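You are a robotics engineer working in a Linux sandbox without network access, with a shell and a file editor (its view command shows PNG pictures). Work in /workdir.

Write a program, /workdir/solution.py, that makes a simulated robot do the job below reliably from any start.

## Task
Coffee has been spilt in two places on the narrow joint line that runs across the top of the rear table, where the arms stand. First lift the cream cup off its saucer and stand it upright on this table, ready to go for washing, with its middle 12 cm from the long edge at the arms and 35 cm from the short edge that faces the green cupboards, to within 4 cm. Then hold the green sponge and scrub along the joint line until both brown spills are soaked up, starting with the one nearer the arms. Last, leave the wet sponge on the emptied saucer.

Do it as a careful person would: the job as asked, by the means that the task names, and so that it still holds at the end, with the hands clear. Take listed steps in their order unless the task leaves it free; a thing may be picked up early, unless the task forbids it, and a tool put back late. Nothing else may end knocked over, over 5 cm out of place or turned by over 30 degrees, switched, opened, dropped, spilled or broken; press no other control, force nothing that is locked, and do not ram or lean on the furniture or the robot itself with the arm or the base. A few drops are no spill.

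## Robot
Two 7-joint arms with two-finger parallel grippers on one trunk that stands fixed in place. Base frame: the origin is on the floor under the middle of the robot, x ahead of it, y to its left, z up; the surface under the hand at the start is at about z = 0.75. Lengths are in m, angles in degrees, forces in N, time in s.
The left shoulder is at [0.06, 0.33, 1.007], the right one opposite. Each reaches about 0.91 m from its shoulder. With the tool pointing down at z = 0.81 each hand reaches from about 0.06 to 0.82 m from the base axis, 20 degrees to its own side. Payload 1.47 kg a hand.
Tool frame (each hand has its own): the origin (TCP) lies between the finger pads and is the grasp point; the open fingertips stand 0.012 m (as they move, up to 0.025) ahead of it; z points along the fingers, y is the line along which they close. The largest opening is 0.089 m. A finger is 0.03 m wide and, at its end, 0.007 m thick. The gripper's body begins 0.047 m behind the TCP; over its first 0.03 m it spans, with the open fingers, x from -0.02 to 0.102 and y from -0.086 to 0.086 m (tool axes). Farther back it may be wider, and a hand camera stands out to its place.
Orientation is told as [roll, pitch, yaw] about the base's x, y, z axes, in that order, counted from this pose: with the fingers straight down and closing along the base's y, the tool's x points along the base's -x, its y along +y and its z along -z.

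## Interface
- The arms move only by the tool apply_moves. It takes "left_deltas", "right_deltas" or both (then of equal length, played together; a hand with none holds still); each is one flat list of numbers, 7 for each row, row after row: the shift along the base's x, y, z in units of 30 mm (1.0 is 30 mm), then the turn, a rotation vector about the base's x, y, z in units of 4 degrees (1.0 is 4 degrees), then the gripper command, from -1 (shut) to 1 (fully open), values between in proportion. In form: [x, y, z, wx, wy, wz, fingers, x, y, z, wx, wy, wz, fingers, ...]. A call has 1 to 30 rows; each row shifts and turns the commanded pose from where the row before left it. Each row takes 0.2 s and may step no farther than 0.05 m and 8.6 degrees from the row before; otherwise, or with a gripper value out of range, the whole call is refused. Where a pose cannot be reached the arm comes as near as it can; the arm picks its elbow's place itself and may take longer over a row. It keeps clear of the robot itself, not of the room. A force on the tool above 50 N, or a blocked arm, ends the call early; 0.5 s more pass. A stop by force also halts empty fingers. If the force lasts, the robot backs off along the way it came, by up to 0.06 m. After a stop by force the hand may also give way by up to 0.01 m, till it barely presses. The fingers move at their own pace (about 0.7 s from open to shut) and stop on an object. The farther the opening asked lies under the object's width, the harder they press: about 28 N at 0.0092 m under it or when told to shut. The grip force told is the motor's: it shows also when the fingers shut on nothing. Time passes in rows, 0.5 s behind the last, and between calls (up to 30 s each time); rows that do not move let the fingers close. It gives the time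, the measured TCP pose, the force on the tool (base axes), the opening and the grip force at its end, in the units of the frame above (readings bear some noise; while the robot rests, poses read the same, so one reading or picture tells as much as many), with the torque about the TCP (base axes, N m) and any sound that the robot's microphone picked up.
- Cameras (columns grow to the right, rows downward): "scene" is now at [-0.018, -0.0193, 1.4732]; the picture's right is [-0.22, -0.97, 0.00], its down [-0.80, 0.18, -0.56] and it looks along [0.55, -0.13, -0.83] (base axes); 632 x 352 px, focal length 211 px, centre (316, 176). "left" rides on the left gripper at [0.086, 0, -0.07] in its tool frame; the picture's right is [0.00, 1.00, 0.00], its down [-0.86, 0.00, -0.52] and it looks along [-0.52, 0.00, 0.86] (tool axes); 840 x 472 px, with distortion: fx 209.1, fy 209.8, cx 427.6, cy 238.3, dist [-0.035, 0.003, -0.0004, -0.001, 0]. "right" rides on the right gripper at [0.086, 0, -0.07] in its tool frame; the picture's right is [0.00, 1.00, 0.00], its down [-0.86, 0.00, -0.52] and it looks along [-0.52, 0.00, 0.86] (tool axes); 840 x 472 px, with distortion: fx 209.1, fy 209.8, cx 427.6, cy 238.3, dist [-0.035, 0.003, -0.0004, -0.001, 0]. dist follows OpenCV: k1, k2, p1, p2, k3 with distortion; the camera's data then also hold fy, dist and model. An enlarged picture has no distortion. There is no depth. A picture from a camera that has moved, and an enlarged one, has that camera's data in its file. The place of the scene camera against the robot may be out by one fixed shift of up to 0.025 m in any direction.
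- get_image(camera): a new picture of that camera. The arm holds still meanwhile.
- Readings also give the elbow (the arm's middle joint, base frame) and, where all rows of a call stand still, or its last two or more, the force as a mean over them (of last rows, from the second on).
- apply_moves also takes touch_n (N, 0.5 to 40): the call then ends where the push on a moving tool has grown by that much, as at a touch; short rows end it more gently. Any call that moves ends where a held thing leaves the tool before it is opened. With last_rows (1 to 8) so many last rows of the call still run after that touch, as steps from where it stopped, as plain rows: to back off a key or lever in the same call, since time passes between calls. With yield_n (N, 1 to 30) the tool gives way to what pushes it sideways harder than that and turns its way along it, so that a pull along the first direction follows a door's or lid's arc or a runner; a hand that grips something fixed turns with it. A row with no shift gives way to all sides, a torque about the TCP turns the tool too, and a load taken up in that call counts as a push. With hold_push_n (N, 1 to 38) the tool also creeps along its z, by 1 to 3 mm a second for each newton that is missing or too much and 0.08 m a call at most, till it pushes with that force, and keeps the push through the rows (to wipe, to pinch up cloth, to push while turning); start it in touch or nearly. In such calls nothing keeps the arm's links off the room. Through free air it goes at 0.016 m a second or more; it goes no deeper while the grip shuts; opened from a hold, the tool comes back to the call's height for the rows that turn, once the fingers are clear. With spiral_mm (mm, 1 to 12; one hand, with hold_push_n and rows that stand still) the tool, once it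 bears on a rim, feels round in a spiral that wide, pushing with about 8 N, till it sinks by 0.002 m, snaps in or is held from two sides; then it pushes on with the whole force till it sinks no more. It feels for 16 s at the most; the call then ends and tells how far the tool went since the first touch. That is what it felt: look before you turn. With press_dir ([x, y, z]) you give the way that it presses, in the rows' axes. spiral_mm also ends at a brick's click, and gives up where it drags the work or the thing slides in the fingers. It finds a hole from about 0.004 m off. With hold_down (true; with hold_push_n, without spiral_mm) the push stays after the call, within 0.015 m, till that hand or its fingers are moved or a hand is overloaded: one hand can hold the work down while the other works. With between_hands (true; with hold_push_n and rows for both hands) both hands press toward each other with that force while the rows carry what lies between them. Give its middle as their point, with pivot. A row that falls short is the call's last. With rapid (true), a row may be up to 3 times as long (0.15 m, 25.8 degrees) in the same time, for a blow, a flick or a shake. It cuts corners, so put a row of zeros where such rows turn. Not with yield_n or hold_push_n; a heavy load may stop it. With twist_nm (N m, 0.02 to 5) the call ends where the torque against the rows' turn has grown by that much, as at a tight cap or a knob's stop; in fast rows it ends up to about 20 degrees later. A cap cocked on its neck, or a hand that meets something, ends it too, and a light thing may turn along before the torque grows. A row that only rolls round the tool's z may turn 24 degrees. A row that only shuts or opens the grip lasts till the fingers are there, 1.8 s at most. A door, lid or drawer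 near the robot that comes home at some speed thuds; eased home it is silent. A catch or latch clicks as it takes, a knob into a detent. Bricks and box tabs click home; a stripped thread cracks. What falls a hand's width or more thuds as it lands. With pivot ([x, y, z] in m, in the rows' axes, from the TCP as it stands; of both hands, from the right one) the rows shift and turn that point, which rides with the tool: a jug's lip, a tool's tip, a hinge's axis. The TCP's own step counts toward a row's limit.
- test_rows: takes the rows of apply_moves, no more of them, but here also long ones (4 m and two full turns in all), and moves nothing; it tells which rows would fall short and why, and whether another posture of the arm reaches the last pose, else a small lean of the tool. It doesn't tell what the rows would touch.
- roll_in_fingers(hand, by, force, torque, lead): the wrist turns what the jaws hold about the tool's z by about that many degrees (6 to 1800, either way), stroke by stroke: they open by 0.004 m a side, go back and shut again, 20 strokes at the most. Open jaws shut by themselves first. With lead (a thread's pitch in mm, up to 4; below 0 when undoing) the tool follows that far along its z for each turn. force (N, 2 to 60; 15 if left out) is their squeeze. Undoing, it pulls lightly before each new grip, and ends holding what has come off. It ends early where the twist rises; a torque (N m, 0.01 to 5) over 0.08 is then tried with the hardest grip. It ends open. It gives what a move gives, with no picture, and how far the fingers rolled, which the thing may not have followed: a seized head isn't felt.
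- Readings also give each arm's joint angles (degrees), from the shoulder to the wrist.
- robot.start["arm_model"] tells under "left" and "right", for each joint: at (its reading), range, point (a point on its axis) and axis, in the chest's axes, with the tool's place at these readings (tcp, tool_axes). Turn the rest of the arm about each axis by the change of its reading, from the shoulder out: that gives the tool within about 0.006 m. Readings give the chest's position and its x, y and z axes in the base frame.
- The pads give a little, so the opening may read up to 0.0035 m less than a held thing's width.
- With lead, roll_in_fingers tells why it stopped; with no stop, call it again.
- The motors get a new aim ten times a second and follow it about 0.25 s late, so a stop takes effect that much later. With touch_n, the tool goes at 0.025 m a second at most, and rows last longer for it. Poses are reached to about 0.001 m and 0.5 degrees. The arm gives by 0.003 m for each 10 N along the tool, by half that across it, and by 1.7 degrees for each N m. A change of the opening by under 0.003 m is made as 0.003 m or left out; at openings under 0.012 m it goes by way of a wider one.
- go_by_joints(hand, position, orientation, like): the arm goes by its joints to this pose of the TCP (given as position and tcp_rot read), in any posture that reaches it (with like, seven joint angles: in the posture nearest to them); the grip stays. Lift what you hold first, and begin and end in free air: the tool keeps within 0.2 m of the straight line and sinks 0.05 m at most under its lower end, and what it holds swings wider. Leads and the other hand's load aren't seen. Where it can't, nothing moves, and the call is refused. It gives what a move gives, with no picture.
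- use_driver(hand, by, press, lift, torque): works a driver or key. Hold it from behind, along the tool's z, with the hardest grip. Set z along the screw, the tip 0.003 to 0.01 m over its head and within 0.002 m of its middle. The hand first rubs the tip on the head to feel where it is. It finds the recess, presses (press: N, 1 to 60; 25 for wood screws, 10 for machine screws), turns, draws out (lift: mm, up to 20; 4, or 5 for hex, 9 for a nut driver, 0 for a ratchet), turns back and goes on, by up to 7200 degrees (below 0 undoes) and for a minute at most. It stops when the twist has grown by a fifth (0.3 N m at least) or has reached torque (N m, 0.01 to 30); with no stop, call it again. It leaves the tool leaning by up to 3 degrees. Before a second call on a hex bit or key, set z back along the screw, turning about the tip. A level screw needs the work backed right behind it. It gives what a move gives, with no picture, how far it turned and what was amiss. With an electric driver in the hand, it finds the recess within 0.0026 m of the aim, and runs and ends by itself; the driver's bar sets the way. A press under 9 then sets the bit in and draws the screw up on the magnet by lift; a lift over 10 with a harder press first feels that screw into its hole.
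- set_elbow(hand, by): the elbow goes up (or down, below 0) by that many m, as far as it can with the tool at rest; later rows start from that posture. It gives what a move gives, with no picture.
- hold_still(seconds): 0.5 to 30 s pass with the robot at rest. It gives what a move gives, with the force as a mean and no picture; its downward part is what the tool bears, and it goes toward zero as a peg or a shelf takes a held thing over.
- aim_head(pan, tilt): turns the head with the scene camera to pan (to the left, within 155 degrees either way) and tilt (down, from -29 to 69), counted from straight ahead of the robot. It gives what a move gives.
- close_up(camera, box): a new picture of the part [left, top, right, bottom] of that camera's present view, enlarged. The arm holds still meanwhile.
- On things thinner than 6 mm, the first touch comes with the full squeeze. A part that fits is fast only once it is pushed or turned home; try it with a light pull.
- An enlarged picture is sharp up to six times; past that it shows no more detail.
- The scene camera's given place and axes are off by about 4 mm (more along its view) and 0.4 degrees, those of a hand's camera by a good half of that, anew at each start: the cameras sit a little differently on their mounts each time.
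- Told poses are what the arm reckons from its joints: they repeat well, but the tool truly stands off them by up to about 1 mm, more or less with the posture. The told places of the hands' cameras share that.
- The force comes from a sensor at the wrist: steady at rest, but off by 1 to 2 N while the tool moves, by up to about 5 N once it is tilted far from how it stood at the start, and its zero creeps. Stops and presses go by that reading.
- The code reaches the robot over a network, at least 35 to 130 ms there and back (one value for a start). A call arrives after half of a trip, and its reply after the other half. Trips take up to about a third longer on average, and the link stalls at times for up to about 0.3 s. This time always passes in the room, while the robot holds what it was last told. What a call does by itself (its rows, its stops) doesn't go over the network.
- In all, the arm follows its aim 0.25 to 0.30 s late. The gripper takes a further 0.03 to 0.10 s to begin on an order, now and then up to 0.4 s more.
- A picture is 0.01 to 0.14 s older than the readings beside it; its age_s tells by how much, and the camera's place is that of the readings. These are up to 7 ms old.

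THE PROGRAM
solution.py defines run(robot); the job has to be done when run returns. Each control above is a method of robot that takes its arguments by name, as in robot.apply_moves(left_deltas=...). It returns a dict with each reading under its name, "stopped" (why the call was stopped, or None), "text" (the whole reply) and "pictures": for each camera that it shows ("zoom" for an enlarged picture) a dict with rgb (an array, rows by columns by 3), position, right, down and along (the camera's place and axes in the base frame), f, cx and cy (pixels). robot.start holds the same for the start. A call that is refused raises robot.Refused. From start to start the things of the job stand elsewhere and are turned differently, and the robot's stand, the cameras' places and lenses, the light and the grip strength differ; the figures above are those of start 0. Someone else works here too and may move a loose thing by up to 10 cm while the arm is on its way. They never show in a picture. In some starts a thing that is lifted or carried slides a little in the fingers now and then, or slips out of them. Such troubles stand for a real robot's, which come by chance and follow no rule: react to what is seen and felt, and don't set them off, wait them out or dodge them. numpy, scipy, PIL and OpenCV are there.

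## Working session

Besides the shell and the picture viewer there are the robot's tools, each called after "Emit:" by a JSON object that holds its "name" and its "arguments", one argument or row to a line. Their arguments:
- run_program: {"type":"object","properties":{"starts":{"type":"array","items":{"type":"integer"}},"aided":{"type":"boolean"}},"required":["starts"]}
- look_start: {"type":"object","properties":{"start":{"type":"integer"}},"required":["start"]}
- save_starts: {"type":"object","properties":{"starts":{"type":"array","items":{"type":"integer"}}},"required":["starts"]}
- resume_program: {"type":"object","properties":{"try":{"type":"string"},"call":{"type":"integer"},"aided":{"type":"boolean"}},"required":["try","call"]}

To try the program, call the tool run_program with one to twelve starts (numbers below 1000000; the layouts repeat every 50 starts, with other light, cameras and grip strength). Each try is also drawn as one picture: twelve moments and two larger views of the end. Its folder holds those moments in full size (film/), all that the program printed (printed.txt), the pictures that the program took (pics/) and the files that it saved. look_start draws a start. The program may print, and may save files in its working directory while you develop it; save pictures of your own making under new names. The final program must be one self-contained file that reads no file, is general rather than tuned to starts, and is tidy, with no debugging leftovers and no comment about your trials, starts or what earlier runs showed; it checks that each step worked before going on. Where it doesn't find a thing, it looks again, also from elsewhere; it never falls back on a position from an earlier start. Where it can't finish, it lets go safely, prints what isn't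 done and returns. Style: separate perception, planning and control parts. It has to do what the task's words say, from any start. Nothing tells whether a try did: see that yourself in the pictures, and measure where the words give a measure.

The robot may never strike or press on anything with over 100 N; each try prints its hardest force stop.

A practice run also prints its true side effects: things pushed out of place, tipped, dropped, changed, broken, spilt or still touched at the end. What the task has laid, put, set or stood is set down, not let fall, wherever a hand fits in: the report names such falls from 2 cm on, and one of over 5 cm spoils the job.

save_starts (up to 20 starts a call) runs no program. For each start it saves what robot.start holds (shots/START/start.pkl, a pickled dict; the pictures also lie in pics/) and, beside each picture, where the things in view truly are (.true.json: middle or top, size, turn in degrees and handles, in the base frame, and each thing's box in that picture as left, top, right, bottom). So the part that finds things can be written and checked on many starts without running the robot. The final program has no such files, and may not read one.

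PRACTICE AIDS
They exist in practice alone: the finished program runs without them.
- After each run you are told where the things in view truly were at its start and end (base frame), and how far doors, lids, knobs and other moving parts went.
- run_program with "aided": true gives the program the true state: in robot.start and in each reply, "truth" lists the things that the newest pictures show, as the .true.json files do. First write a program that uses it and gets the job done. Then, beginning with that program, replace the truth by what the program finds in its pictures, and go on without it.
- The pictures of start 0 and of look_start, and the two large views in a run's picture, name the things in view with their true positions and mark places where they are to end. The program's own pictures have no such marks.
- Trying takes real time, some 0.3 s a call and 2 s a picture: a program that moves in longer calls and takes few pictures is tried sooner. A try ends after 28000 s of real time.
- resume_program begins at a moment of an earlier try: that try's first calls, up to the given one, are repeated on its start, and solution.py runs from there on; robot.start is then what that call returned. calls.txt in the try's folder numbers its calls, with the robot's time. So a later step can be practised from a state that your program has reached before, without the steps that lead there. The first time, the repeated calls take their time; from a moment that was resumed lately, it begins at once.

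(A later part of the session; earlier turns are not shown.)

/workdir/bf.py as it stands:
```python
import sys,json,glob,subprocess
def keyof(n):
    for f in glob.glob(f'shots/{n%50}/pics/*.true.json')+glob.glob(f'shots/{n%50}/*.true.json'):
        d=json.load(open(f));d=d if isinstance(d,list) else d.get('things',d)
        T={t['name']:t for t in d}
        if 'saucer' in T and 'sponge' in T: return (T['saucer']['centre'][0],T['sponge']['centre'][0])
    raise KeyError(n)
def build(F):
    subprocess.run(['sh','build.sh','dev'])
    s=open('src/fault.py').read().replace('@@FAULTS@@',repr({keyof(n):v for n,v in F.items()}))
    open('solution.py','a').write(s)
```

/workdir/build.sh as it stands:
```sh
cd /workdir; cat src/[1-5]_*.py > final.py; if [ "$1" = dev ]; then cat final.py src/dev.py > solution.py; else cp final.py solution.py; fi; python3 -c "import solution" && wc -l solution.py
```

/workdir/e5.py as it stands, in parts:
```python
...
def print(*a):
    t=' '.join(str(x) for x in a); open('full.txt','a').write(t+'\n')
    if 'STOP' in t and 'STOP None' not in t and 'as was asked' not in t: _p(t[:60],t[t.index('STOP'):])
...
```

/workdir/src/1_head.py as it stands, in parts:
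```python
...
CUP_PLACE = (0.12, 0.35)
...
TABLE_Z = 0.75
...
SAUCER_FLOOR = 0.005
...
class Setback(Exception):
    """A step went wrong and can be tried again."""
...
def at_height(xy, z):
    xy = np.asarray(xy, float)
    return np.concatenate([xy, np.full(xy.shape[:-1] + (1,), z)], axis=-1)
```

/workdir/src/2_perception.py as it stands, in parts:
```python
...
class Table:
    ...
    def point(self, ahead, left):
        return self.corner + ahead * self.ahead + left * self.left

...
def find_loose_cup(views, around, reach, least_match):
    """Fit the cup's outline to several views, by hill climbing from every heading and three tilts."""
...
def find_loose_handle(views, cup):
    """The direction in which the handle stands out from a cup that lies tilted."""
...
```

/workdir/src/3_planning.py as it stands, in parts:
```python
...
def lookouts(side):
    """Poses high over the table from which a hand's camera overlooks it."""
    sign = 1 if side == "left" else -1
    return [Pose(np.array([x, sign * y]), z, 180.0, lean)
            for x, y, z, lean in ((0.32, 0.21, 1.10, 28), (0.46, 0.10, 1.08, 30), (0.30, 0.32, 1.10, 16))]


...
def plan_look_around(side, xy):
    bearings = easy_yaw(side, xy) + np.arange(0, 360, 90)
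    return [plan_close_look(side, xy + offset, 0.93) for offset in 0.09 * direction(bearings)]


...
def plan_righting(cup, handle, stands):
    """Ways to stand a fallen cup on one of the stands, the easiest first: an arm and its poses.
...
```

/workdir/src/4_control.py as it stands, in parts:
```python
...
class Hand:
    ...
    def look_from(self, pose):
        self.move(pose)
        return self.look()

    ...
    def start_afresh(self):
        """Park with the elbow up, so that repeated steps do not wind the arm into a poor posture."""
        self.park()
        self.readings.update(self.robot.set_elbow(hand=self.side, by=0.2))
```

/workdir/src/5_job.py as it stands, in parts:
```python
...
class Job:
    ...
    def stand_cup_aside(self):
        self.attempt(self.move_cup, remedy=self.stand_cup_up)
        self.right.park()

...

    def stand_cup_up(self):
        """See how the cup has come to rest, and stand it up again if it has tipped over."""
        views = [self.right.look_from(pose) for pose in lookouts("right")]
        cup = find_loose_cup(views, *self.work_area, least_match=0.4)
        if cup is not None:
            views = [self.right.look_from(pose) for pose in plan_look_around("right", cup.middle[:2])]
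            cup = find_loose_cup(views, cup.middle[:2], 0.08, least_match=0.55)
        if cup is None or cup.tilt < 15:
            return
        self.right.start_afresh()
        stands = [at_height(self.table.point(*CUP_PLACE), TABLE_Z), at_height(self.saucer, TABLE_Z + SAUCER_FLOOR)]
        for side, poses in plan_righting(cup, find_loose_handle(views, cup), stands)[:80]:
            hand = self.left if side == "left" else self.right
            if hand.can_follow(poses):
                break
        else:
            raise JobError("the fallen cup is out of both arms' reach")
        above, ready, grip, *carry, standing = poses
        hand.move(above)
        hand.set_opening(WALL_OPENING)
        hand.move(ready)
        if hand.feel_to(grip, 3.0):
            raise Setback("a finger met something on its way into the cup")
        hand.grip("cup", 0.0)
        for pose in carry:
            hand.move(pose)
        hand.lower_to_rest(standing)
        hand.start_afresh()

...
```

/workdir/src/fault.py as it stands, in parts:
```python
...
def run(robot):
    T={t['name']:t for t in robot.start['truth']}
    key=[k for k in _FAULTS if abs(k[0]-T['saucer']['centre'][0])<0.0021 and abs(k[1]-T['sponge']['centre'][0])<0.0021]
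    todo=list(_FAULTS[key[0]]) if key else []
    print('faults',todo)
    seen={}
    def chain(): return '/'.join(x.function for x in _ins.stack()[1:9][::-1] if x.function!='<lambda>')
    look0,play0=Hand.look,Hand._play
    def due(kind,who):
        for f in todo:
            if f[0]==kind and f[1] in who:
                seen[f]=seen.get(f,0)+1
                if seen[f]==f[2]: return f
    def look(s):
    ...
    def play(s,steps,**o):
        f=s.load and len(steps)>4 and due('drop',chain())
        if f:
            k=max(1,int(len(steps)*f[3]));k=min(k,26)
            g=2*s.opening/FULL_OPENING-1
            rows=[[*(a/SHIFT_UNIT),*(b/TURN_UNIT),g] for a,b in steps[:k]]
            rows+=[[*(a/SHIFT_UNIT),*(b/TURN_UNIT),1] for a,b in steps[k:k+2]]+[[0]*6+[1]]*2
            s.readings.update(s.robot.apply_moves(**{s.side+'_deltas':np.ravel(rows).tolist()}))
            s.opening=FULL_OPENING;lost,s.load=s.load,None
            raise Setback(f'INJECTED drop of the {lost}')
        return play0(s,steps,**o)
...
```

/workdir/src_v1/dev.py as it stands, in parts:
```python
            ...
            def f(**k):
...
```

Emit:
{"name": "resume_program", "arguments": {
  "try": "runs/011_start2",
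  "call": 24,
  "aided": true
}}

```text
start 2: the program ran to its end; ended at 97 s after 35 calls; force stops 0; side effects: none; picture: runs/017_start2/film.png
truly, at the start (base frame, m): coffee cup middle [0.515, -0.033, 0.783], turned -55.0 degrees; rear table top [0.557, 0.2, 0.75], turned 90.0 degrees; sponge middle [0.316, -0.028, 0.766]; saucer middle [0.508, -0.023, 0.76], turned 90.0 degrees; glasses case lid middle [0.499, -0.178, 0.779], turned to -0.0 degrees (shut 0.0, open 95.0); glasses case middle [0.499, -0.178, 0.759], turned 114.0 degrees; kitchen roll middle [0.819, 0.189, 0.862], turned 90.0 degrees; glass pebble middle [0.225, 0.435, 0.753], turned -110.0 degrees
truly, at the end (base frame, m): coffee cup middle [0.518, -0.039, 0.783], turned -95.0 degrees; rear table top [0.557, 0.2, 0.75], turned 90.0 degrees; sponge middle [0.316, -0.028, 0.766]; saucer middle [0.508, -0.023, 0.76], turned 90.0 degrees; plastic wrapping film middle [0.458, 0.58, 0.754], its own corners [[0.619, 0.526, 0.758], [0.542, 0.73, 0.754], [0.304, 0.624, 0.762], [0.375, 0.471, 0.782]], 90% lying open; glasses case lid middle [0.499, -0.178, 0.779], turned to -0.0 degrees (shut 0.0, open 95.0); glasses case middle [0.499, -0.178, 0.759], turned 114.0 degrees
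truly, parts that move: glasses case lid turns from 0 (shut) to 95 (open) degrees: -0 at the start, -0 to -0 on the way, -0 at the end
1 left yaw 205 lean -25 -> 142 56 [0.53 0.01]
```

```bash
cd /workdir && for d in 016_start8 017_start2; do grep -v LOOK runs/$d/full.txt | tail -n 16 | head -15 | sed 's/<module>\///; s/ E .*\] / /' | cut -c1-215; done
```

```text
t=75.3 right stand_cup_up/look_from/move [0.4215, -0.0535, 0.9295] [0.3, 29.9, -142.6] F [-1.0, -0.9, -1.6] w 0.0887 0.0 J [14.6, -15.9, 25.4, 151.2, 19.7, 14.1, -14.2] 
t=87.0 right stand_cup_up/start_afresh/park/move [0.3609, -0.4196, 1.0799] [-0.3, 15.0, -179.9] F [-0.7, 0.0, -0.4] w 0.0887 0.0 J [-13.4, -44.7, -4.7, 139.6, 1.5, 70.8, -17.6] 
t=90.8 right stand_cup_up/move [0.414, -0.1081, 0.9201] [-0.2, 54.8, -152.8] F [-1.4, -1.1, -2.6] w 0.0887 0.0 J [37.2, -10.1, 3.9, 172.8, 17.5, -38.0, -5.4] 
t=92.5 right stand_cup_up/set_opening [0.4138, -0.1081, 0.92] [0.6, 55.0, -152.1] F [-1.4, -1.0, -2.8] w 0.034 0.2 J [37.1, -9.7, 4.3, 172.8, 18.1, -38.6, -5.9] 
t=93.8 right stand_cup_up/move [0.4143, -0.1079, 0.821] [-0.7, 55.2, -153.2] F [-1.6, -1.0, -3.1] w 0.034 0.0 J [35.4, 24.9, 2.0, 167.4, 9.0, -67.4, 1.8] 
t=96.5 right stand_cup_up/feel_to [0.4467, -0.0914, 0.795] [0.0, 54.9, -152.3] F [-1.2, -1.3, -2.8] w 0.034 0.0 J [34.5, 32.6, 1.2, 158.9, 7.3, -66.3, 1.0] 
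t=98.2 right stand_cup_up/grip/set_opening [0.4474, -0.092, 0.7974] [1.3, 55.2, -151.4] F [-2.1, -1.6, 1.6] w 0.0092 21.2 J [35.1, 32.3, 1.2, 158.9, 8.6, -66.5, 0.4] 
t=99.3 right stand_cup_up/move [0.4457, -0.0898, 0.8271] [-1.5, 54.6, -153.3] F [-1.3, -1.2, -4.3] w 0.0083 20.8 J [34.0, 23.0, 1.7, 162.0, 7.0, -59.7, 1.0] 
t=103.6 right stand_cup_up/move [0.4461, -0.0919, 0.8588] [0.2, -24.5, -152.3] F [0.2, 0.9, -0.7] w 0.008 20.9 J [74.2, 34.2, -52.0, 101.9, 23.8, 82.9, -14.9] 
t=106.1 right stand_cup_up/move [0.2868, -0.0865, 0.8588] [0.1, -25.1, -139.7] F [0.0, 0.7, -0.7] w 0.0077 20.8 J [104.3, 5.9, -59.4, 130.9, 6.8, 71.4, -0.1] 
t=108.7 right stand_cup_up/lower_to_rest/feel_to [0.2868, -0.0853, 0.8224] [-0.1, -24.6, -139.6] F [0.3, 0.8, -0.5] w 0.0077 21.3 J [101.1, 12.5, -56.3, 132.9, 12.8, 65.7, -5.1] STOP stopped in row 10 (right hand): 
t=109.8 right stand_cup_up/lower_to_rest/feel_to [0.2865, -0.0851, 0.8227] [-0.2, -24.6, -139.6] F [0.4, 0.9, -0.8] w 0.0077 20.7 J [100.9, 12.4, -56.1, 132.9, 12.7, 65.8, -5.0] STOP stopped in row 2 (right hand): t
t=110.8 right stand_cup_up/start_afresh/park/withdraw/feel_to [0.2868, -0.0854, 0.8224] [0.0, -24.7, -139.7] F [0.2, 0.9, -0.8] w 0.0077 21.4 J [100.7, 12.4, -55.8, 132.8, 12.6, 65.7, -4.8] STOP stopped in row 2 (ri
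t=112.9 right start_afresh/park/withdraw/release/set_opening [0.2871, -0.0854, 0.8224] [0.0, -24.6, -139.7] F [0.1, 0.8, 0.6] w 0.0884 0.0 J [100.7, 12.4, -55.8, 132.8, 12.6, 65.7, -4.9] 
t=114.0 right start_afresh/park/withdraw/rise_to/move [0.2875, -0.0849, 0.8802] [-0.1, -24.4, -139.7] F [0.4, 0.9, 0.6] w 0.0884 0.0 J [102.6, 1.2, -57.2, 129.8, 3.2, 73.9, 3.3] 
t=57.8 right stand_cup_up/look_from/move [0.429, 0.0327, 0.9298] [-0.1, 30.2, -135.3] F [-0.2, 0.1, 0.0] w 0.0888 0.0 J [22.1, -3.2, 22.9, 139.9, 4.8, 12.9, -3.9] 
t=66.0 right stand_cup_up/start_afresh/park/move [0.36, -0.4199, 1.081] [-0.1, 15.2, -179.9] F [0.1, -0.3, 0.1] w 0.0888 0.0 J [-4.8, -45.9, -10.4, 139.6, -4.2, 71.0, -12.3] 
t=70.0 left stand_cup_up/move [0.5355, 0.0329, 0.9189] [-0.3, -25.1, -155.0] F [-0.1, -0.5, -0.1] w 0.0888 0.0 J [6.8, 35.6, 24.4, 79.0, 6.0, 83.4, 52.5] 
t=71.9 left stand_cup_up/set_opening [0.5358, 0.0333, 0.9192] [0.0, -25.1, -155.0] F [0.0, 0.2, 0.0] w 0.0336 0.0 J [6.7, 35.4, 24.4, 79.2, 6.2, 83.1, 52.3] 
t=72.9 left stand_cup_up/move [0.5361, 0.0341, 0.8415] [0.0, -25.1, -155.1] F [0.1, -0.4, 0.4] w 0.0336 0.2 J [7.3, 40.0, 23.0, 84.9, 5.3, 73.4, 50.0] 
t=75.5 left stand_cup_up/feel_to [0.5187, 0.0267, 0.8007] [0.0, -25.1, -155.0] F [0.3, 0.0, 0.0] w 0.0336 0.1 J [7.1, 41.2, 24.2, 90.7, 4.5, 66.4, 50.6] 
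t=77.2 left stand_cup_up/grip/set_opening [0.5188, 0.0265, 0.8009] [0.0, -25.1, -155.0] F [0.6, -0.1, 0.1] w 0.0091 24.6 J [7.1, 41.2, 24.2, 90.6, 4.5, 66.4, 50.6] 
t=78.2 left stand_cup_up/move [0.5181, 0.0265, 0.8356] [0.0, -24.7, -154.8] F [0.1, -0.1, -1.6] w 0.0077 25.3 J [6.8, 37.7, 24.6, 90.1, 5.3, 69.8, 51.5] 
t=81.1 left stand_cup_up/move [0.5183, 0.0267, 0.8584] [0.3, 55.3, -154.7] F [0.4, -0.9, -1.5] w 0.0067 24.4 J [47.6, 21.1, 2.2, 120.5, -77.6, 55.1, 133.0] 
t=85.3 left stand_cup_up/move [0.5323, 0.0081, 0.8587] [-1.0, 56.1, 141.1] F [0.1, -1.0, -1.3] w 0.0067 24.4 J [84.2, 50.7, -66.4, 136.1, -35.3, -57.4, 57.3] 
t=87.5 left stand_cup_up/lower_to_rest/feel_to [0.5326, 0.0076, 0.8297] [0.8, 55.5, 142.1] F [-0.2, -0.9, -0.5] w 0.0067 25.0 J [80.8, 55.1, -62.2, 134.5, -32.3, -60.5, 57.2] STOP stopped in row 8 (left hand): the f
t=88.5 left stand_cup_up/lower_to_rest/feel_to [0.532, 0.0074, 0.8295] [0.5, 55.7, 141.9] F [-0.1, -1.0, -1.2] w 0.0067 25.2 J [81.0, 55.0, -62.0, 134.8, -31.6, -60.5, 56.6] STOP stopped in row 2 (left hand): the fo
t=89.6 left stand_cup_up/start_afresh/park/withdraw/feel_to [0.5325, 0.0074, 0.8263] [-0.6, 55.6, 141.0] F [-0.2, -1.0, -1.2] w 0.0067 24.4 J [81.0, 55.3, -61.7, 134.8, -31.1, -60.1, 56.0] STOP stopped in row 2 (lef
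t=91.4 left start_afresh/park/withdraw/release/set_opening [0.5322, 0.0073, 0.8272] [-0.6, 55.4, 141.0] F [-0.3, -0.9, 0.4] w 0.0883 0.0 J [81.0, 55.0, -61.8, 134.8, -31.5, -59.9, 56.0] 
t=92.6 left start_afresh/park/withdraw/rise_to/move [0.5323, 0.0076, 0.88] [0.3, 55.5, 141.7] F [-0.1, -1.3, 0.2] w 0.0888 0.0 J [84.7, 45.6, -68.4, 135.9, -40.7, -54.5, 58.1] 
```

View /workdir/runs/017_start2/film.png

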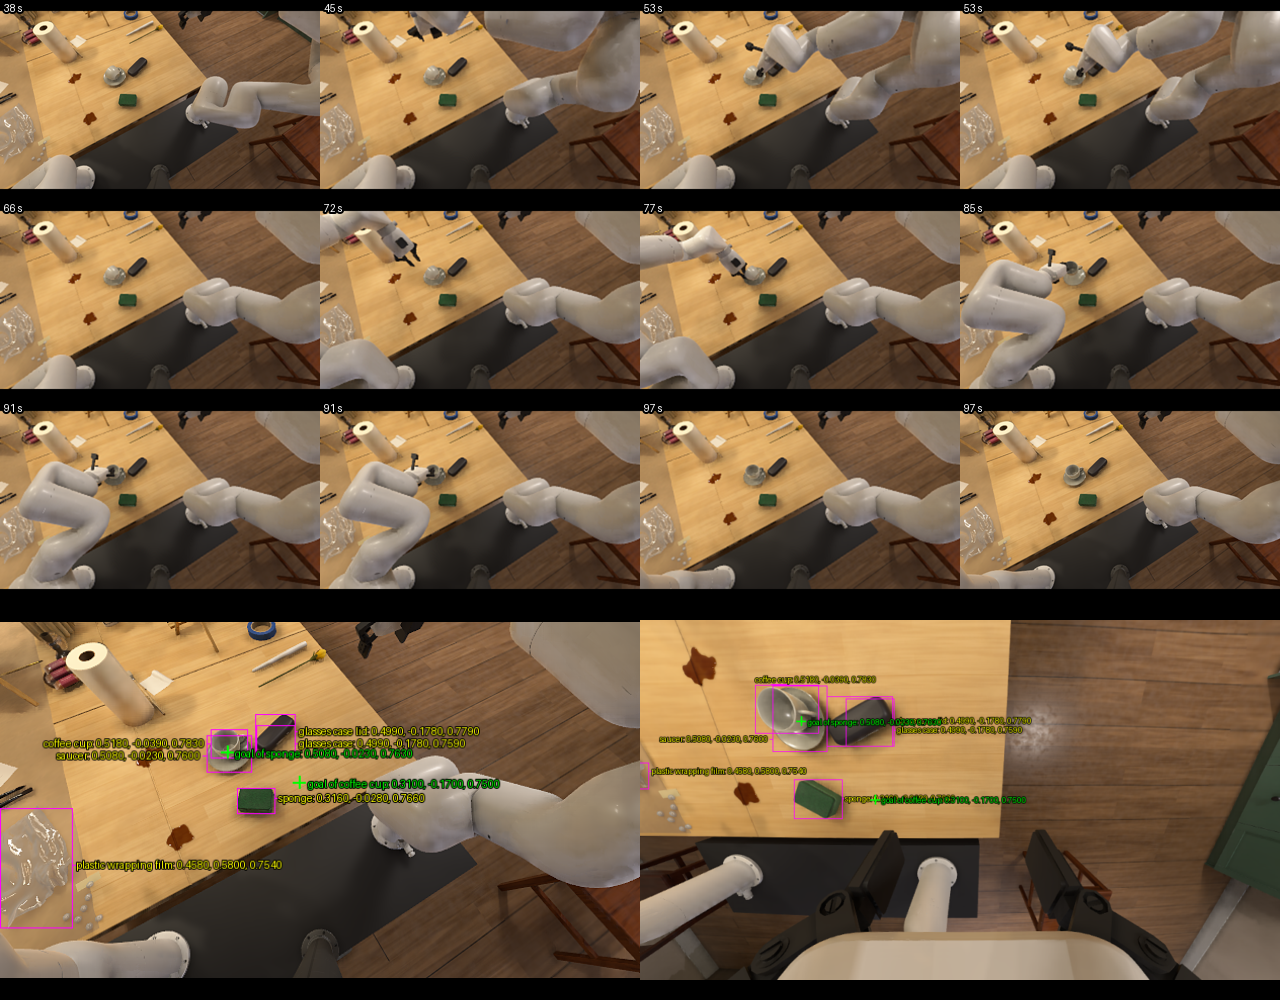

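```bash
cd /workdir && python3 - <<'EOF'
def sub(f,a,b):
    s=open(f).read();assert s.count(a)==1,(f,a,s.count(a));open(f,'w').write(s.replace(a,b))
J='src/5_job.py'
sub(J,'remedy=self.stand_cup_up','remedy=self.see_to_fallen_cup')
sub(J,'''    def stand_cup_up(self):
        """See how the cup has come to rest, and stand it up again if it has tipped over."""
        views = [self.right.look_from(pose) for pose in lookouts("right")]
        cup = find_loose_cup(views, *self.work_area, least_match=0.4)
        if cup is not None:
            views = [self.right.look_from(pose) for pose in plan_look_around("right", cup.middle[:2])]
            cup = find_loose_cup(views, cup.middle[:2], 0.08, least_match=0.55)
        if cup is None or cup.tilt < 15:
            return
        self.right.start_afresh()
        stands = [at_height(self.table.point(*CUP_PLACE), TABLE_Z), at_height(self.saucer, TABLE_Z + SAUCER_FLOOR)]
        for side, poses in plan_righting(cup, find_loose_handle(views, cup), stands)[:80]:
''','''    def see_to_fallen_cup(self):
        """See how the cup has come to rest, and stand it up again as long as it lies tipped over."""
        for _ in range(3):
            views = [self.right.look_from(pose) for pose in lookouts("right")]
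            cup = find_loose_cup(views, *self.work_area, least_match=0.4)
            if cup is not None:
                views = [self.right.look_from(pose) for pose in plan_look_around("right", cup.middle[:2])]
                cup = find_loose_cup(views, cup.middle[:2], 0.08, least_match=0.55)
            self.right.start_afresh()
            if cup is None or cup.tilt < 15:
                return
            print("The cup has tipped over; standing it up.")
            self.stand_cup_up(cup, find_loose_handle(views, cup))
        raise Setback("the cup does not stay upright")

    def stand_cup_up(self, cup, handle):
        stands = [at_height(self.table.point(*CUP_PLACE), TABLE_Z), at_height(self.saucer, TABLE_Z + SAUCER_FLOOR)]
        for side, poses in plan_righting(cup, handle, stands):
''')
sub('src/fault.py',"k=max(1,int(len(steps)*f[3]));k=min(k,26)","k=f[3] if f[3]>=1 else max(1,int(len(steps)*f[3]));k=min(k,26)")
sub('src/fault.py',"    print('faults',todo)\n","")
EOF
python3 - <<'EOF'
from bf import *
build({
 0:[('drop','move_cup/move',1,0.25),('drop','scrub_once/carry_sponge/move',1,0.5)],
 2:[('drop','move_cup/move',1,0.5),('drop','wipe',2,0.5)],
 3:[('drop','move_cup/move',1,3)],
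 4:[('drop','move_cup/move',1,2)],
 8:[('drop','move_cup/move',1,3),('shift','take_sponge/search',1,0.0,0.025),('shift','take_sponge/look',1,0.0,0.025)],
 9:[('drop','move_cup/move',1,0.35),('shift','take_sponge/search',1,0.025,0.0),('shift','take_sponge/look',1,0.025,0.0)],
 11:[('drop','move_cup/move',1,3)],
 15:[('drop','move_cup/move',1,3)],
})
EOF
```

```text
1151 solution.py
```

Emit:
{"name": "run_program", "arguments": {
  "starts": [0,2,3,4,8,9,11,15],
  "aided": true
}}

```text
start 0: the program ran to its end; ended at 228 s after 129 calls; force stops 0; side effects: none; picture: runs/018_start0/film.png
truly, at the start (base frame, m): coffee cup middle [0.554, -0.083, 0.783], turned -55.0 degrees; rear table top [0.557, 0.15, 0.75], turned 90.0 degrees; sponge middle [0.441, 0.185, 0.766]; saucer middle [0.547, -0.073, 0.76], turned 90.0 degrees; glasses case lid middle [0.538, -0.228, 0.779], turned to -0.0 degrees (shut 0.0, open 95.0); glasses case middle [0.538, -0.228, 0.759], turned 114.0 degrees
truly, at the end (base frame, m): coffee cup middle [0.319, -0.223, 0.778], turned -55.0 degrees; rear table top [0.557, 0.15, 0.75], turned 90.0 degrees; sponge middle [0.546, -0.079, 0.778]; saucer middle [0.545, -0.074, 0.76], turned 90.0 degrees; plastic wrapping film middle [0.458, 0.53, 0.754], its own corners [[0.62, 0.476, 0.758], [0.542, 0.679, 0.754], [0.304, 0.574, 0.762], [0.375, 0.421, 0.782]], 90% lying open; glasses case lid middle [0.538, -0.228, 0.779], turned to -0.0 degrees (shut 0.0, open 95.0); glasses case middle [0.538, -0.228, 0.759], turned 114.0 degrees
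truly, parts that move: glasses case lid turns from 0 (shut) to 95 (open) degrees: -0 at the start, -0 to -0 on the way, -0 at the end
Setback: INJECTED drop of the cup.
Setback: INJECTED drop of the sponge.
Done: the cup is at its place, both spills are soaked up and the sponge is on the saucer.

start 2: the program ran to its end; ended at 393 s after 229 calls; force stops 0; side effects: none; picture: runs/018_start2/film.png
truly, at the start (base frame, m): coffee cup middle [0.515, -0.033, 0.783], turned -55.0 degrees; rear table top [0.557, 0.2, 0.75], turned 90.0 degrees; sponge middle [0.316, -0.028, 0.766]; saucer middle [0.508, -0.023, 0.76], turned 90.0 degrees; glasses case lid middle [0.499, -0.178, 0.779], turned to -0.0 degrees (shut 0.0, open 95.0); glasses case middle [0.499, -0.178, 0.759], turned 114.0 degrees; kitchen roll middle [0.819, 0.189, 0.862], turned 90.0 degrees; glass pebble middle [0.225, 0.435, 0.753], turned -110.0 degrees
truly, at the end (base frame, m): coffee cup middle [0.307, -0.18, 0.778], turned -64.0 degrees; rear table top [0.557, 0.2, 0.75], turned 90.0 degrees; sponge middle [0.605, 0.156, 0.766]; saucer middle [0.511, -0.024, 0.76], turned 89.0 degrees; plastic wrapping film middle [0.458, 0.58, 0.754], its own corners [[0.619, 0.526, 0.758], [0.542, 0.73, 0.754], [0.304, 0.624, 0.762], [0.375, 0.471, 0.782]], 90% lying open; glasses case lid middle [0.499, -0.178, 0.779], turned to -0.0 degrees (shut 0.0, open 95.0); glasses case middle [0.499, -0.178, 0.759], turned 114.0 degrees
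truly, parts that move: glasses case lid turns from 0 (shut) to 95 (open) degrees: -0 at the start, -0 to -0 on the way, -0 at the end
Setback: INJECTED drop of the cup.
The cup has tipped over; standing it up.
The cup has tipped over; standing it up.
Setback: INJECTED drop of the sponge.
Setback: the left arm fell short of a pose.
Setback: the left arm fell short of a pose.
Setback: the left arm fell short of a pose.
Setback: the left arm fell short of a pose.
Setback: the left arm fell short of a pose.
Setback: the left arm fell short of a pose.
Setback: the left arm fell short of a pose.
Stopped: no success in 7 attempts. Not done: soaking up the far spill; leaving the sponge on the saucer; making sure that the cup is still at its place.

start 3: the program ran to its end; ended at 240 s after 131 calls; force stops 0; side effects: none; picture: runs/018_start3/film.png
truly, at the start (base frame, m): coffee cup middle [0.693, -0.082, 0.783], turned -55.0 degrees; rear table top [0.607, 0.15, 0.75], turned 90.0 degrees; sponge middle [0.501, 0.17, 0.766]; saucer middle [0.686, -0.073, 0.76], turned 90.0 degrees; glasses case lid middle [0.678, -0.228, 0.779], turned to -0.0 degrees (shut 0.0, open 95.0); glasses case middle [0.678, -0.228, 0.759], turned 114.0 degrees
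truly, at the end (base frame, m): coffee cup middle [0.345, -0.225, 0.778], turned -115.0 degrees; rear table top [0.607, 0.15, 0.75], turned 90.0 degrees; sponge middle [0.688, -0.075, 0.778]; saucer middle [0.687, -0.074, 0.76], turned 88.0 degrees; plastic wrapping film middle [0.508, 0.53, 0.754], its own corners [[0.669, 0.476, 0.758], [0.592, 0.68, 0.754], [0.354, 0.574, 0.762], [0.425, 0.421, 0.782]], 90% lying open
truly, parts that move: glasses case lid turns from 0 (shut) to 95 (open) degrees: -0 at the start, -0 to -0 on the way, -0 at the end; small easel prop leg turns from 0 (shut) to 39 (open) degrees: 38.9 at the start, 38.9 to 38.9 on the way, 38.9 at the end
Setback: INJECTED drop of the cup.
The cup has tipped over; standing it up.
Done: the cup is at its place, both spills are soaked up and the sponge is on the saucer.

start 4: the program ran to its end; ended at 269 s after 148 calls; force stops 0; side effects: none; picture: runs/018_start4/film.png
truly, at the start (base frame, m): coffee cup middle [0.698, -0.121, 0.783], turned -55.0 degrees; rear table top [0.657, 0.15, 0.75], turned 90.0 degrees; sponge middle [0.592, 0.031, 0.766]; saucer middle [0.691, -0.112, 0.76], turned 90.0 degrees; glasses case lid middle [0.683, -0.267, 0.779], turned to -0.0 degrees (shut 0.0, open 95.0); glasses case middle [0.683, -0.267, 0.759], turned 114.0 degrees
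truly, at the end (base frame, m): coffee cup middle [0.423, -0.225, 0.778], turned -20.0 degrees; rear table top [0.657, 0.15, 0.75], turned 90.0 degrees; sponge middle [0.697, -0.112, 0.778]; saucer middle [0.696, -0.109, 0.76], turned 92.0 degrees; plastic wrapping film middle [0.558, 0.53, 0.754], its own corners [[0.719, 0.476, 0.758], [0.642, 0.68, 0.754], [0.404, 0.574, 0.762], [0.475, 0.421, 0.782]], 90% lying open
truly, parts that move: glasses case lid turns from 0 (shut) to 95 (open) degrees: -0 at the start, -0 to -0 on the way, -0 at the end; small easel prop leg turns from 0 (shut) to 39 (open) degrees: 38.9 at the start, 38.9 to 38.9 on the way, 38.9 at the end
Setback: INJECTED drop of the cup.
The cup has tipped over; standing it up.
Done: the cup is at its place, both spills are soaked up and the sponge is on the saucer.

start 8: the program ran to its end; ended at 297 s after 160 calls; force stops 0; side effects: none; picture: runs/018_start8/film.png
truly, at the start (base frame, m): coffee cup middle [0.598, -0.061, 0.783], turned -55.0 degrees; rear table top [0.557, 0.25, 0.75], turned 90.0 degrees; sponge middle [0.283, 0.131, 0.766]; saucer middle [0.591, -0.051, 0.76], turned 90.0 degrees; glasses case lid middle [0.583, -0.205, 0.779], turned to -0.0 degrees (shut 0.0, open 95.0); glasses case middle [0.583, -0.205, 0.759], turned 114.0 degrees; glass pebble middle [0.289, 0.499, 0.753], turned 130.0 degrees; kitchen roll middle [0.819, 0.238, 0.862], turned 90.0 degrees; glass pebble middle [0.248, 0.531, 0.753], turned -150.0 degrees; plastic wrapping film middle [0.458, 0.63, 0.754], its own corners [[0.62, 0.576, 0.758], [0.542, 0.779, 0.754], [0.304, 0.674, 0.762], [0.375, 0.521, 0.782]], 90% lying open
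truly, at the end (base frame, m): coffee cup middle [0.324, -0.117, 0.778], turned 0.0 degrees; rear table top [0.557, 0.25, 0.75], turned 90.0 degrees; sponge middle [0.593, -0.054, 0.778]; saucer middle [0.59, -0.052, 0.76], turned 88.0 degrees; plastic wrapping film middle [0.458, 0.63, 0.754], its own corners [[0.62, 0.576, 0.758], [0.542, 0.779, 0.754], [0.304, 0.674, 0.762], [0.375, 0.521, 0.782]], 90% lying open; glasses case lid middle [0.583, -0.205, 0.779], turned to -0.0 degrees (shut 0.0, open 95.0); glasses case middle [0.583, -0.205, 0.759], turned 114.0 degrees
truly, parts that move: glasses case lid turns from 0 (shut) to 95 (open) degrees: -0 at the start, -0 to -0 on the way, -0 at the end; small easel prop leg turns from 0 (shut) to 39 (open) degrees: 38.9 at the start, 38.9 to 38.9 on the way, 38.9 at the end
Setback: INJECTED drop of the cup.
The cup has tipped over; standing it up.
Setback: the fingers are not at the sponge's middle.
Done: the cup is at its place, both spills are soaked up and the sponge is on the saucer.

start 9: the program ran to its end; ended at 225 s after 127 calls; force stops 0; side effects: none; picture: runs/018_start9/film.png
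truly, at the start (base frame, m): coffee cup middle [0.569, -0.033, 0.783], turned -55.0 degrees; rear table top [0.607, 0.2, 0.75], turned 90.0 degrees; sponge middle [0.398, 0.015, 0.766]; saucer middle [0.562, -0.023, 0.76], turned 90.0 degrees; glasses case lid middle [0.554, -0.178, 0.779], turned to -0.0 degrees (shut 0.0, open 95.0); glasses case middle [0.554, -0.178, 0.759], turned 114.0 degrees
truly, at the end (base frame, m): coffee cup middle [0.367, -0.17, 0.778], turned -54.0 degrees; rear table top [0.607, 0.2, 0.75], turned 90.0 degrees; sponge middle [0.565, -0.026, 0.778]; saucer middle [0.562, -0.023, 0.76], turned 90.0 degrees; plastic wrapping film middle [0.508, 0.58, 0.754], its own corners [[0.669, 0.526, 0.758], [0.592, 0.73, 0.754], [0.354, 0.624, 0.762], [0.425, 0.471, 0.782]], 90% lying open; glasses case lid middle [0.554, -0.178, 0.779], turned to -0.0 degrees (shut 0.0, open 95.0); glasses case middle [0.554, -0.178, 0.759], turned 114.0 degrees
truly, parts that move: glasses case lid turns from 0 (shut) to 95 (open) degrees: -0 at the start, -0 to -0 on the way, -0 at the end
Setback: INJECTED drop of the cup.
Setback: a finger came down on something beside the sponge.
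Done: the cup is at its place, both spills are soaked up and the sponge is on the saucer.

start 11: the program ran to its end; ended at 234 s after 133 calls; force stops 0; side effects: none; picture: runs/018_start11/film.png
truly, at the start (base frame, m): coffee cup middle [0.654, 0.017, 0.783], turned -55.0 degrees; rear table top [0.557, 0.25, 0.75], turned 90.0 degrees; sponge middle [0.464, 0.257, 0.766]; saucer middle [0.647, 0.027, 0.76], turned 90.0 degrees; plastic wrapping film middle [0.458, 0.63, 0.754], its own corners [[0.62, 0.576, 0.758], [0.542, 0.779, 0.754], [0.304, 0.674, 0.762], [0.375, 0.521, 0.782]], 90% lying open
truly, at the end (base frame, m): coffee cup middle [0.313, -0.126, 0.778], turned -44.0 degrees; rear table top [0.557, 0.25, 0.75], turned 90.0 degrees; sponge middle [0.651, 0.026, 0.778]; saucer middle [0.647, 0.027, 0.76], turned 89.0 degrees; plastic wrapping film middle [0.458, 0.63, 0.754], its own corners [[0.62, 0.576, 0.758], [0.542, 0.779, 0.754], [0.304, 0.674, 0.762], [0.375, 0.521, 0.782]], 90% lying open
truly, parts that move: glasses case lid turns from 0 (shut) to 95 (open) degrees: -0 at the start, -0 to -0 on the way, -0 at the end; small easel prop leg turns from 0 (shut) to 39 (open) degrees: 38.9 at the start, 38.9 to 38.9 on the way, 38.9 at the end
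Setback: INJECTED drop of the cup.
Done: the cup is at its place, both spills are soaked up and the sponge is on the saucer.

start 15: the program ran to its end; ended at 210 s after 114 calls; force stops 0; side effects: none; picture: runs/018_start15/film.png
truly, at the start (base frame, m): coffee cup middle [0.533, -0.033, 0.783], turned -55.0 degrees; rear table top [0.607, 0.2, 0.75], turned 90.0 degrees; sponge middle [0.331, -0.009, 0.766]; saucer middle [0.526, -0.023, 0.76], turned 90.0 degrees; glasses case lid middle [0.517, -0.178, 0.779], turned to -0.0 degrees (shut 0.0, open 95.0); glasses case middle [0.517, -0.178, 0.759], turned 114.0 degrees
truly, at the end (base frame, m): coffee cup middle [0.373, -0.172, 0.778], turned -48.0 degrees; rear table top [0.607, 0.2, 0.75], turned 90.0 degrees; sponge middle [0.53, -0.025, 0.778]; saucer middle [0.526, -0.023, 0.76], turned 89.0 degrees; plastic wrapping film middle [0.508, 0.58, 0.754], its own corners [[0.669, 0.526, 0.758], [0.592, 0.73, 0.754], [0.354, 0.624, 0.762], [0.425, 0.471, 0.782]], 90% lying open; glasses case lid middle [0.517, -0.178, 0.779], turned to -0.0 degrees (shut 0.0, open 95.0); glasses case middle [0.517, -0.178, 0.759], turned 114.0 degrees
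truly, parts that move: glasses case lid turns from 0 (shut) to 95 (open) degrees: -0 at the start, -0 to -0 on the way, -0 at the end
Setback: INJECTED drop of the cup.
Done: the cup is at its place, both spills are soaked up and the sponge is on the saucer.
```

```bash
cd /workdir && wc -l src/*.py && cat src/1_head.py && cat src/4_control.py
```

```text
   81 src/1_head.py
  394 src/2_perception.py
  175 src/3_planning.py
  164 src/4_control.py
  297 src/5_job.py
   40 src/dev.py
   34 src/fault.py
   15 src/x_collect.py
   14 src/x_resume.py
 1214 total
"""Stand the cup aside, scrub both spills off the joint line, leave the sponge on the saucer.

The right hand moves the cup and the left hand works the sponge. Everything is found with the
hand cameras. The file has four parts: perception, planning, control and the job itself.
Lengths are in metres and angles in degrees, in the base frame.
"""
from contextlib import suppress
from dataclasses import dataclass, replace
from functools import cached_property
from itertools import product

import cv2
import numpy as np
from scipy import ndimage, spatial
from scipy.spatial.transform import Rotation

# What the task asks: the cup's place, from the edge at the arms and from the right-hand edge.
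CUP_PLACE = (0.12, 0.35)
CUP_PLACE_TOLERANCE = 0.02

# Sizes of the things.
TABLE_Z = 0.75
TABLE_SIZE = (0.70, 1.40)
CUP_WIDTH, CUP_HEIGHT = 0.082, 0.057
CUP_PROFILE = np.array([(0.0, 0.005, 0.012, 0.030, 0.057), (0.022, 0.024, 0.032, 0.038, 0.0405)])  # z, radius
HANDLE_MIDDLE, HANDLE_RADIUS = (0.005, 0.050), 0.0125  # from the cup's middle: up, outward
CUP_RIM_RADIUS = 0.040
CUP_RIM_Z = 0.811  # within 4 mm, whether the cup stands on the table or on its saucer
SAUCER_RADIUS = 0.067
SAUCER_HEIGHT = 0.020
SAUCER_FLOOR = 0.005
SPONGE_LENGTH, SPONGE_WIDTH, SPONGE_HEIGHT = 0.090, 0.060, 0.032
SPONGE_SEAT = 0.012  # how far above the table a sponge rests in the saucer

# The robot.
SHOULDERS = {"left": np.array([0.06, 0.33, 1.007]), "right": np.array([0.06, -0.33, 1.007])}
FULL_OPENING = 0.089
FINGER_HALF_WIDTH = 0.015
WRIST_BEHIND_TCP, WRIST_OFFSET = 0.247, 0.076
WRIST_RANGE = (0.15, 0.62)  # comfortable distances of the wrist from the shoulder


class JobError(Exception):
    """The job cannot be carried on."""


class Setback(Exception):
    """A step went wrong and can be tried again."""


def wrap(angle, period=360.0):
    return (angle + period / 2) % period - period / 2


def direction(angle):
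    return np.stack([np.cos(np.radians(angle)), np.sin(np.radians(angle))], axis=-1)


def bearing(vector):
    return float(np.degrees(np.arctan2(vector[1], vector[0])))


def distance(a, b):
    return float(np.linalg.norm(np.subtract(a, b)))


def unit(vectors):
    return vectors / np.linalg.norm(vectors, axis=-1, keepdims=True)


def tilted(heading, tilt):
    """Unit vectors that lean from the upright toward a heading."""
    up, out = np.moveaxis(direction(tilt)[..., None], -2, 0)
    return np.concatenate([out * direction(heading), up], axis=-1)


def at_height(xy, z):
    xy = np.asarray(xy, float)
    return np.concatenate([xy, np.full(xy.shape[:-1] + (1,), z)], axis=-1)


# ======================================================================================
# Control
# ======================================================================================

ROW_TIME, SHIFT_UNIT, TURN_UNIT = 0.2, 0.03, 4.0
ROWS_PER_CALL, TURN_PER_ROW = 21, 8.0  # under half a turn for each call, so that the yaw can be followed
FREE_SPEED, CARRY_SPEED, FEELING_SPEED = 0.2, 0.09, 0.025


def steps_between(start, target, count, start_axes=None):
    """Equal shifts and turns that lead from one pose to another."""
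    axes = [replace(target, yaw=yaw, lean=lean).axes
            for yaw, lean in np.linspace((start.yaw, start.lean), (target.yaw, target.lean), count + 1)]
    if start_axes is not None:
        axes[0] = start_axes
    return [((target.position - start.position) / count, Rotation.from_matrix(after @ before.T).as_rotvec(degrees=True))
            for before, after in zip(axes, axes[1:])]


class Hand:
    """One arm with its gripper and camera."""

    def __init__(self, robot, side, readings):
        self.robot, self.side, self.readings = robot, side, readings
        self.opening = FULL_OPENING
        self.load = None
        self.gauge = FingerGauge()
        twist = self.reading("joint angles")[6] * (1 if side == "left" else -1)
        self.last_yaw = easy_yaw(side, self.reading("position")[:2]) + twist

    def reading(self, name):
        return np.array(self.readings[f"{self.side}_{name}"], float)

    @property
    def axes(self):
        return Rotation.from_euler("xyz", self.reading("tcp_rot"), degrees=True).as_matrix() @ FINGERS_DOWN

    @property
    def pose(self):
        """The measured pose, its yaw counted on through whole turns as the wrist winds up."""
        position, axes = self.reading("position"), self.axes
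        yaw = bearing(axes[:2, 1]) - 90
        lean = bearing((-axes[2, 2], -axes[:2, 2] @ direction(yaw)))
        return Pose(position[:2], position[2], self.last_yaw + wrap(yaw - self.last_yaw), lean)

    def look(self):
        view = View(self.robot.get_image(camera=self.side)["pictures"][self.side], self.load is not None)
        if self.opening == FULL_OPENING:
            self.gauge.add(view, self.pose.position, self.axes)
        view.position -= self.gauge.error() * self.axes[:, 1]
        return view

    def look_from(self, pose):
        self.move(pose)
        return self.look()

    def _rows(self, steps):
        fingers = 2 * self.opening / FULL_OPENING - 1
        rows = [[*(shift / SHIFT_UNIT), *(turn / TURN_UNIT), fingers] for shift, turn in steps]
        return {f"{self.side}_deltas": np.ravel(rows).tolist()}

    def can_follow(self, poses):
        steps = [step for start, target in zip([self.pose] + poses, poses) for step in steps_between(start, target, 4)]
        return "every row is in reach" in self.robot.test_rows(**self._rows(steps))["text"]

    @property
    def feels_load(self):
        return self.reading("finger_force") > 2.5 and self.reading("grip_width") > 0.001

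    def _play(self, steps, **options):
        """Play shifts and turns. Tells why they were stopped, if they were."""
        for part in np.array_split(np.array(steps), int(np.ceil(len(steps) / ROWS_PER_CALL))):
            reply = self.robot.apply_moves(**self._rows(part), **options)
            self.readings.update(reply)
            self.last_yaw = self.pose.yaw
            if self.load and not self.feels_load:
                lost, self.load = self.load, None
                raise Setback(f"the {lost} slipped out of the fingers")
            if reply["stopped"]:
                return reply["stopped"]
        return None

    def _steps_to(self, target, speed):
        start = self.pose
        turn = np.hypot(target.yaw - start.yaw, target.lean - start.lean)
        count = int(max(distance(start.position, target.position) / (speed * ROW_TIME), turn / TURN_PER_ROW)) + 1
        return steps_between(start, target, count, self.axes)

    def move(self, target, tolerance=0.005):
        """Go straight to a pose, and make sure that the tool got there."""
        for _ in range(3):
            stop = self._play(self._steps_to(target, CARRY_SPEED if self.load else FREE_SPEED))
            if stop:
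                raise Setback(f"the {self.side} arm was {stop}")
            miss = distance(self.pose.position, target.position)
            turn = np.degrees(Rotation.from_matrix(self.axes @ target.axes.T).magnitude())
            if miss < tolerance and turn < 3:
                return
        if miss > 0.005 or turn >= 3:
            raise Setback(f"the {self.side} arm fell short of a pose")

    def rise_to(self, z):
        if self.pose.z < z:
            self.move(replace(self.pose, z=z))

    def feel_to(self, target, force):
        """Go slowly toward a pose. Tells whether something was touched on the way."""
        return bool(self._play(self._steps_to(target, FEELING_SPEED), touch_n=force))

    def lower_to_rest(self, expected):
        """Lower the load until it bears. Tells how much higher than expected it came to rest."""
        deepest = expected.raised(-0.012)
        if not self.feel_to(deepest, 2.5):
            raise Setback(f"found nothing under the {self.load}")
        while self.pose.z > expected.z + 0.003:
            before = self.pose.z
            if not self.feel_to(deepest, 2.5) or self.pose.z > before - 0.002:
                break
        return self.pose.z - expected.z

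    def set_opening(self, width):
        self.opening = width
        self._play([(np.zeros(3), np.zeros(3))] * 3)

    def grip(self, thing, width):
        self.set_opening(width)
        if not self.feels_load:
            raise Setback(f"the fingers missed the {thing}")
        self.load = thing

    def release(self):
        self.load = None
        self.set_opening(FULL_OPENING)

    def wipe(self, waypoints, force):
        """Slide the load through the waypoints, pressing it down all the way."""
        steps, here = [], self.pose.xy
        for point in waypoints:
            count = int(distance(here, point) / (CARRY_SPEED * ROW_TIME)) + 1
            steps += [(at_height((point - here) / count, 0.0), np.zeros(3))] * count
            here = point
        stop = self._play(steps, hold_push_n=force, press_dir=[0, 0, -1])
        if stop:
            raise Setback(f"the wipe was {stop}")

    def withdraw(self):
        """Set down what is held, and end with open fingers above the things on the table."""
        if self.load:
            with suppress(Setback):
                self.feel_to(replace(self.pose, z=TABLE_Z + 0.027), 3.0)
        if self.opening != FULL_OPENING:
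            self.release()
        self.rise_to(0.88)

    def park(self):
        self.withdraw()
        self.move(parking(self.side))

    def start_afresh(self):
        """Park with the elbow up, so that repeated steps do not wind the arm into a poor posture."""
        self.park()
        self.readings.update(self.robot.set_elbow(hand=self.side, by=0.2))
```

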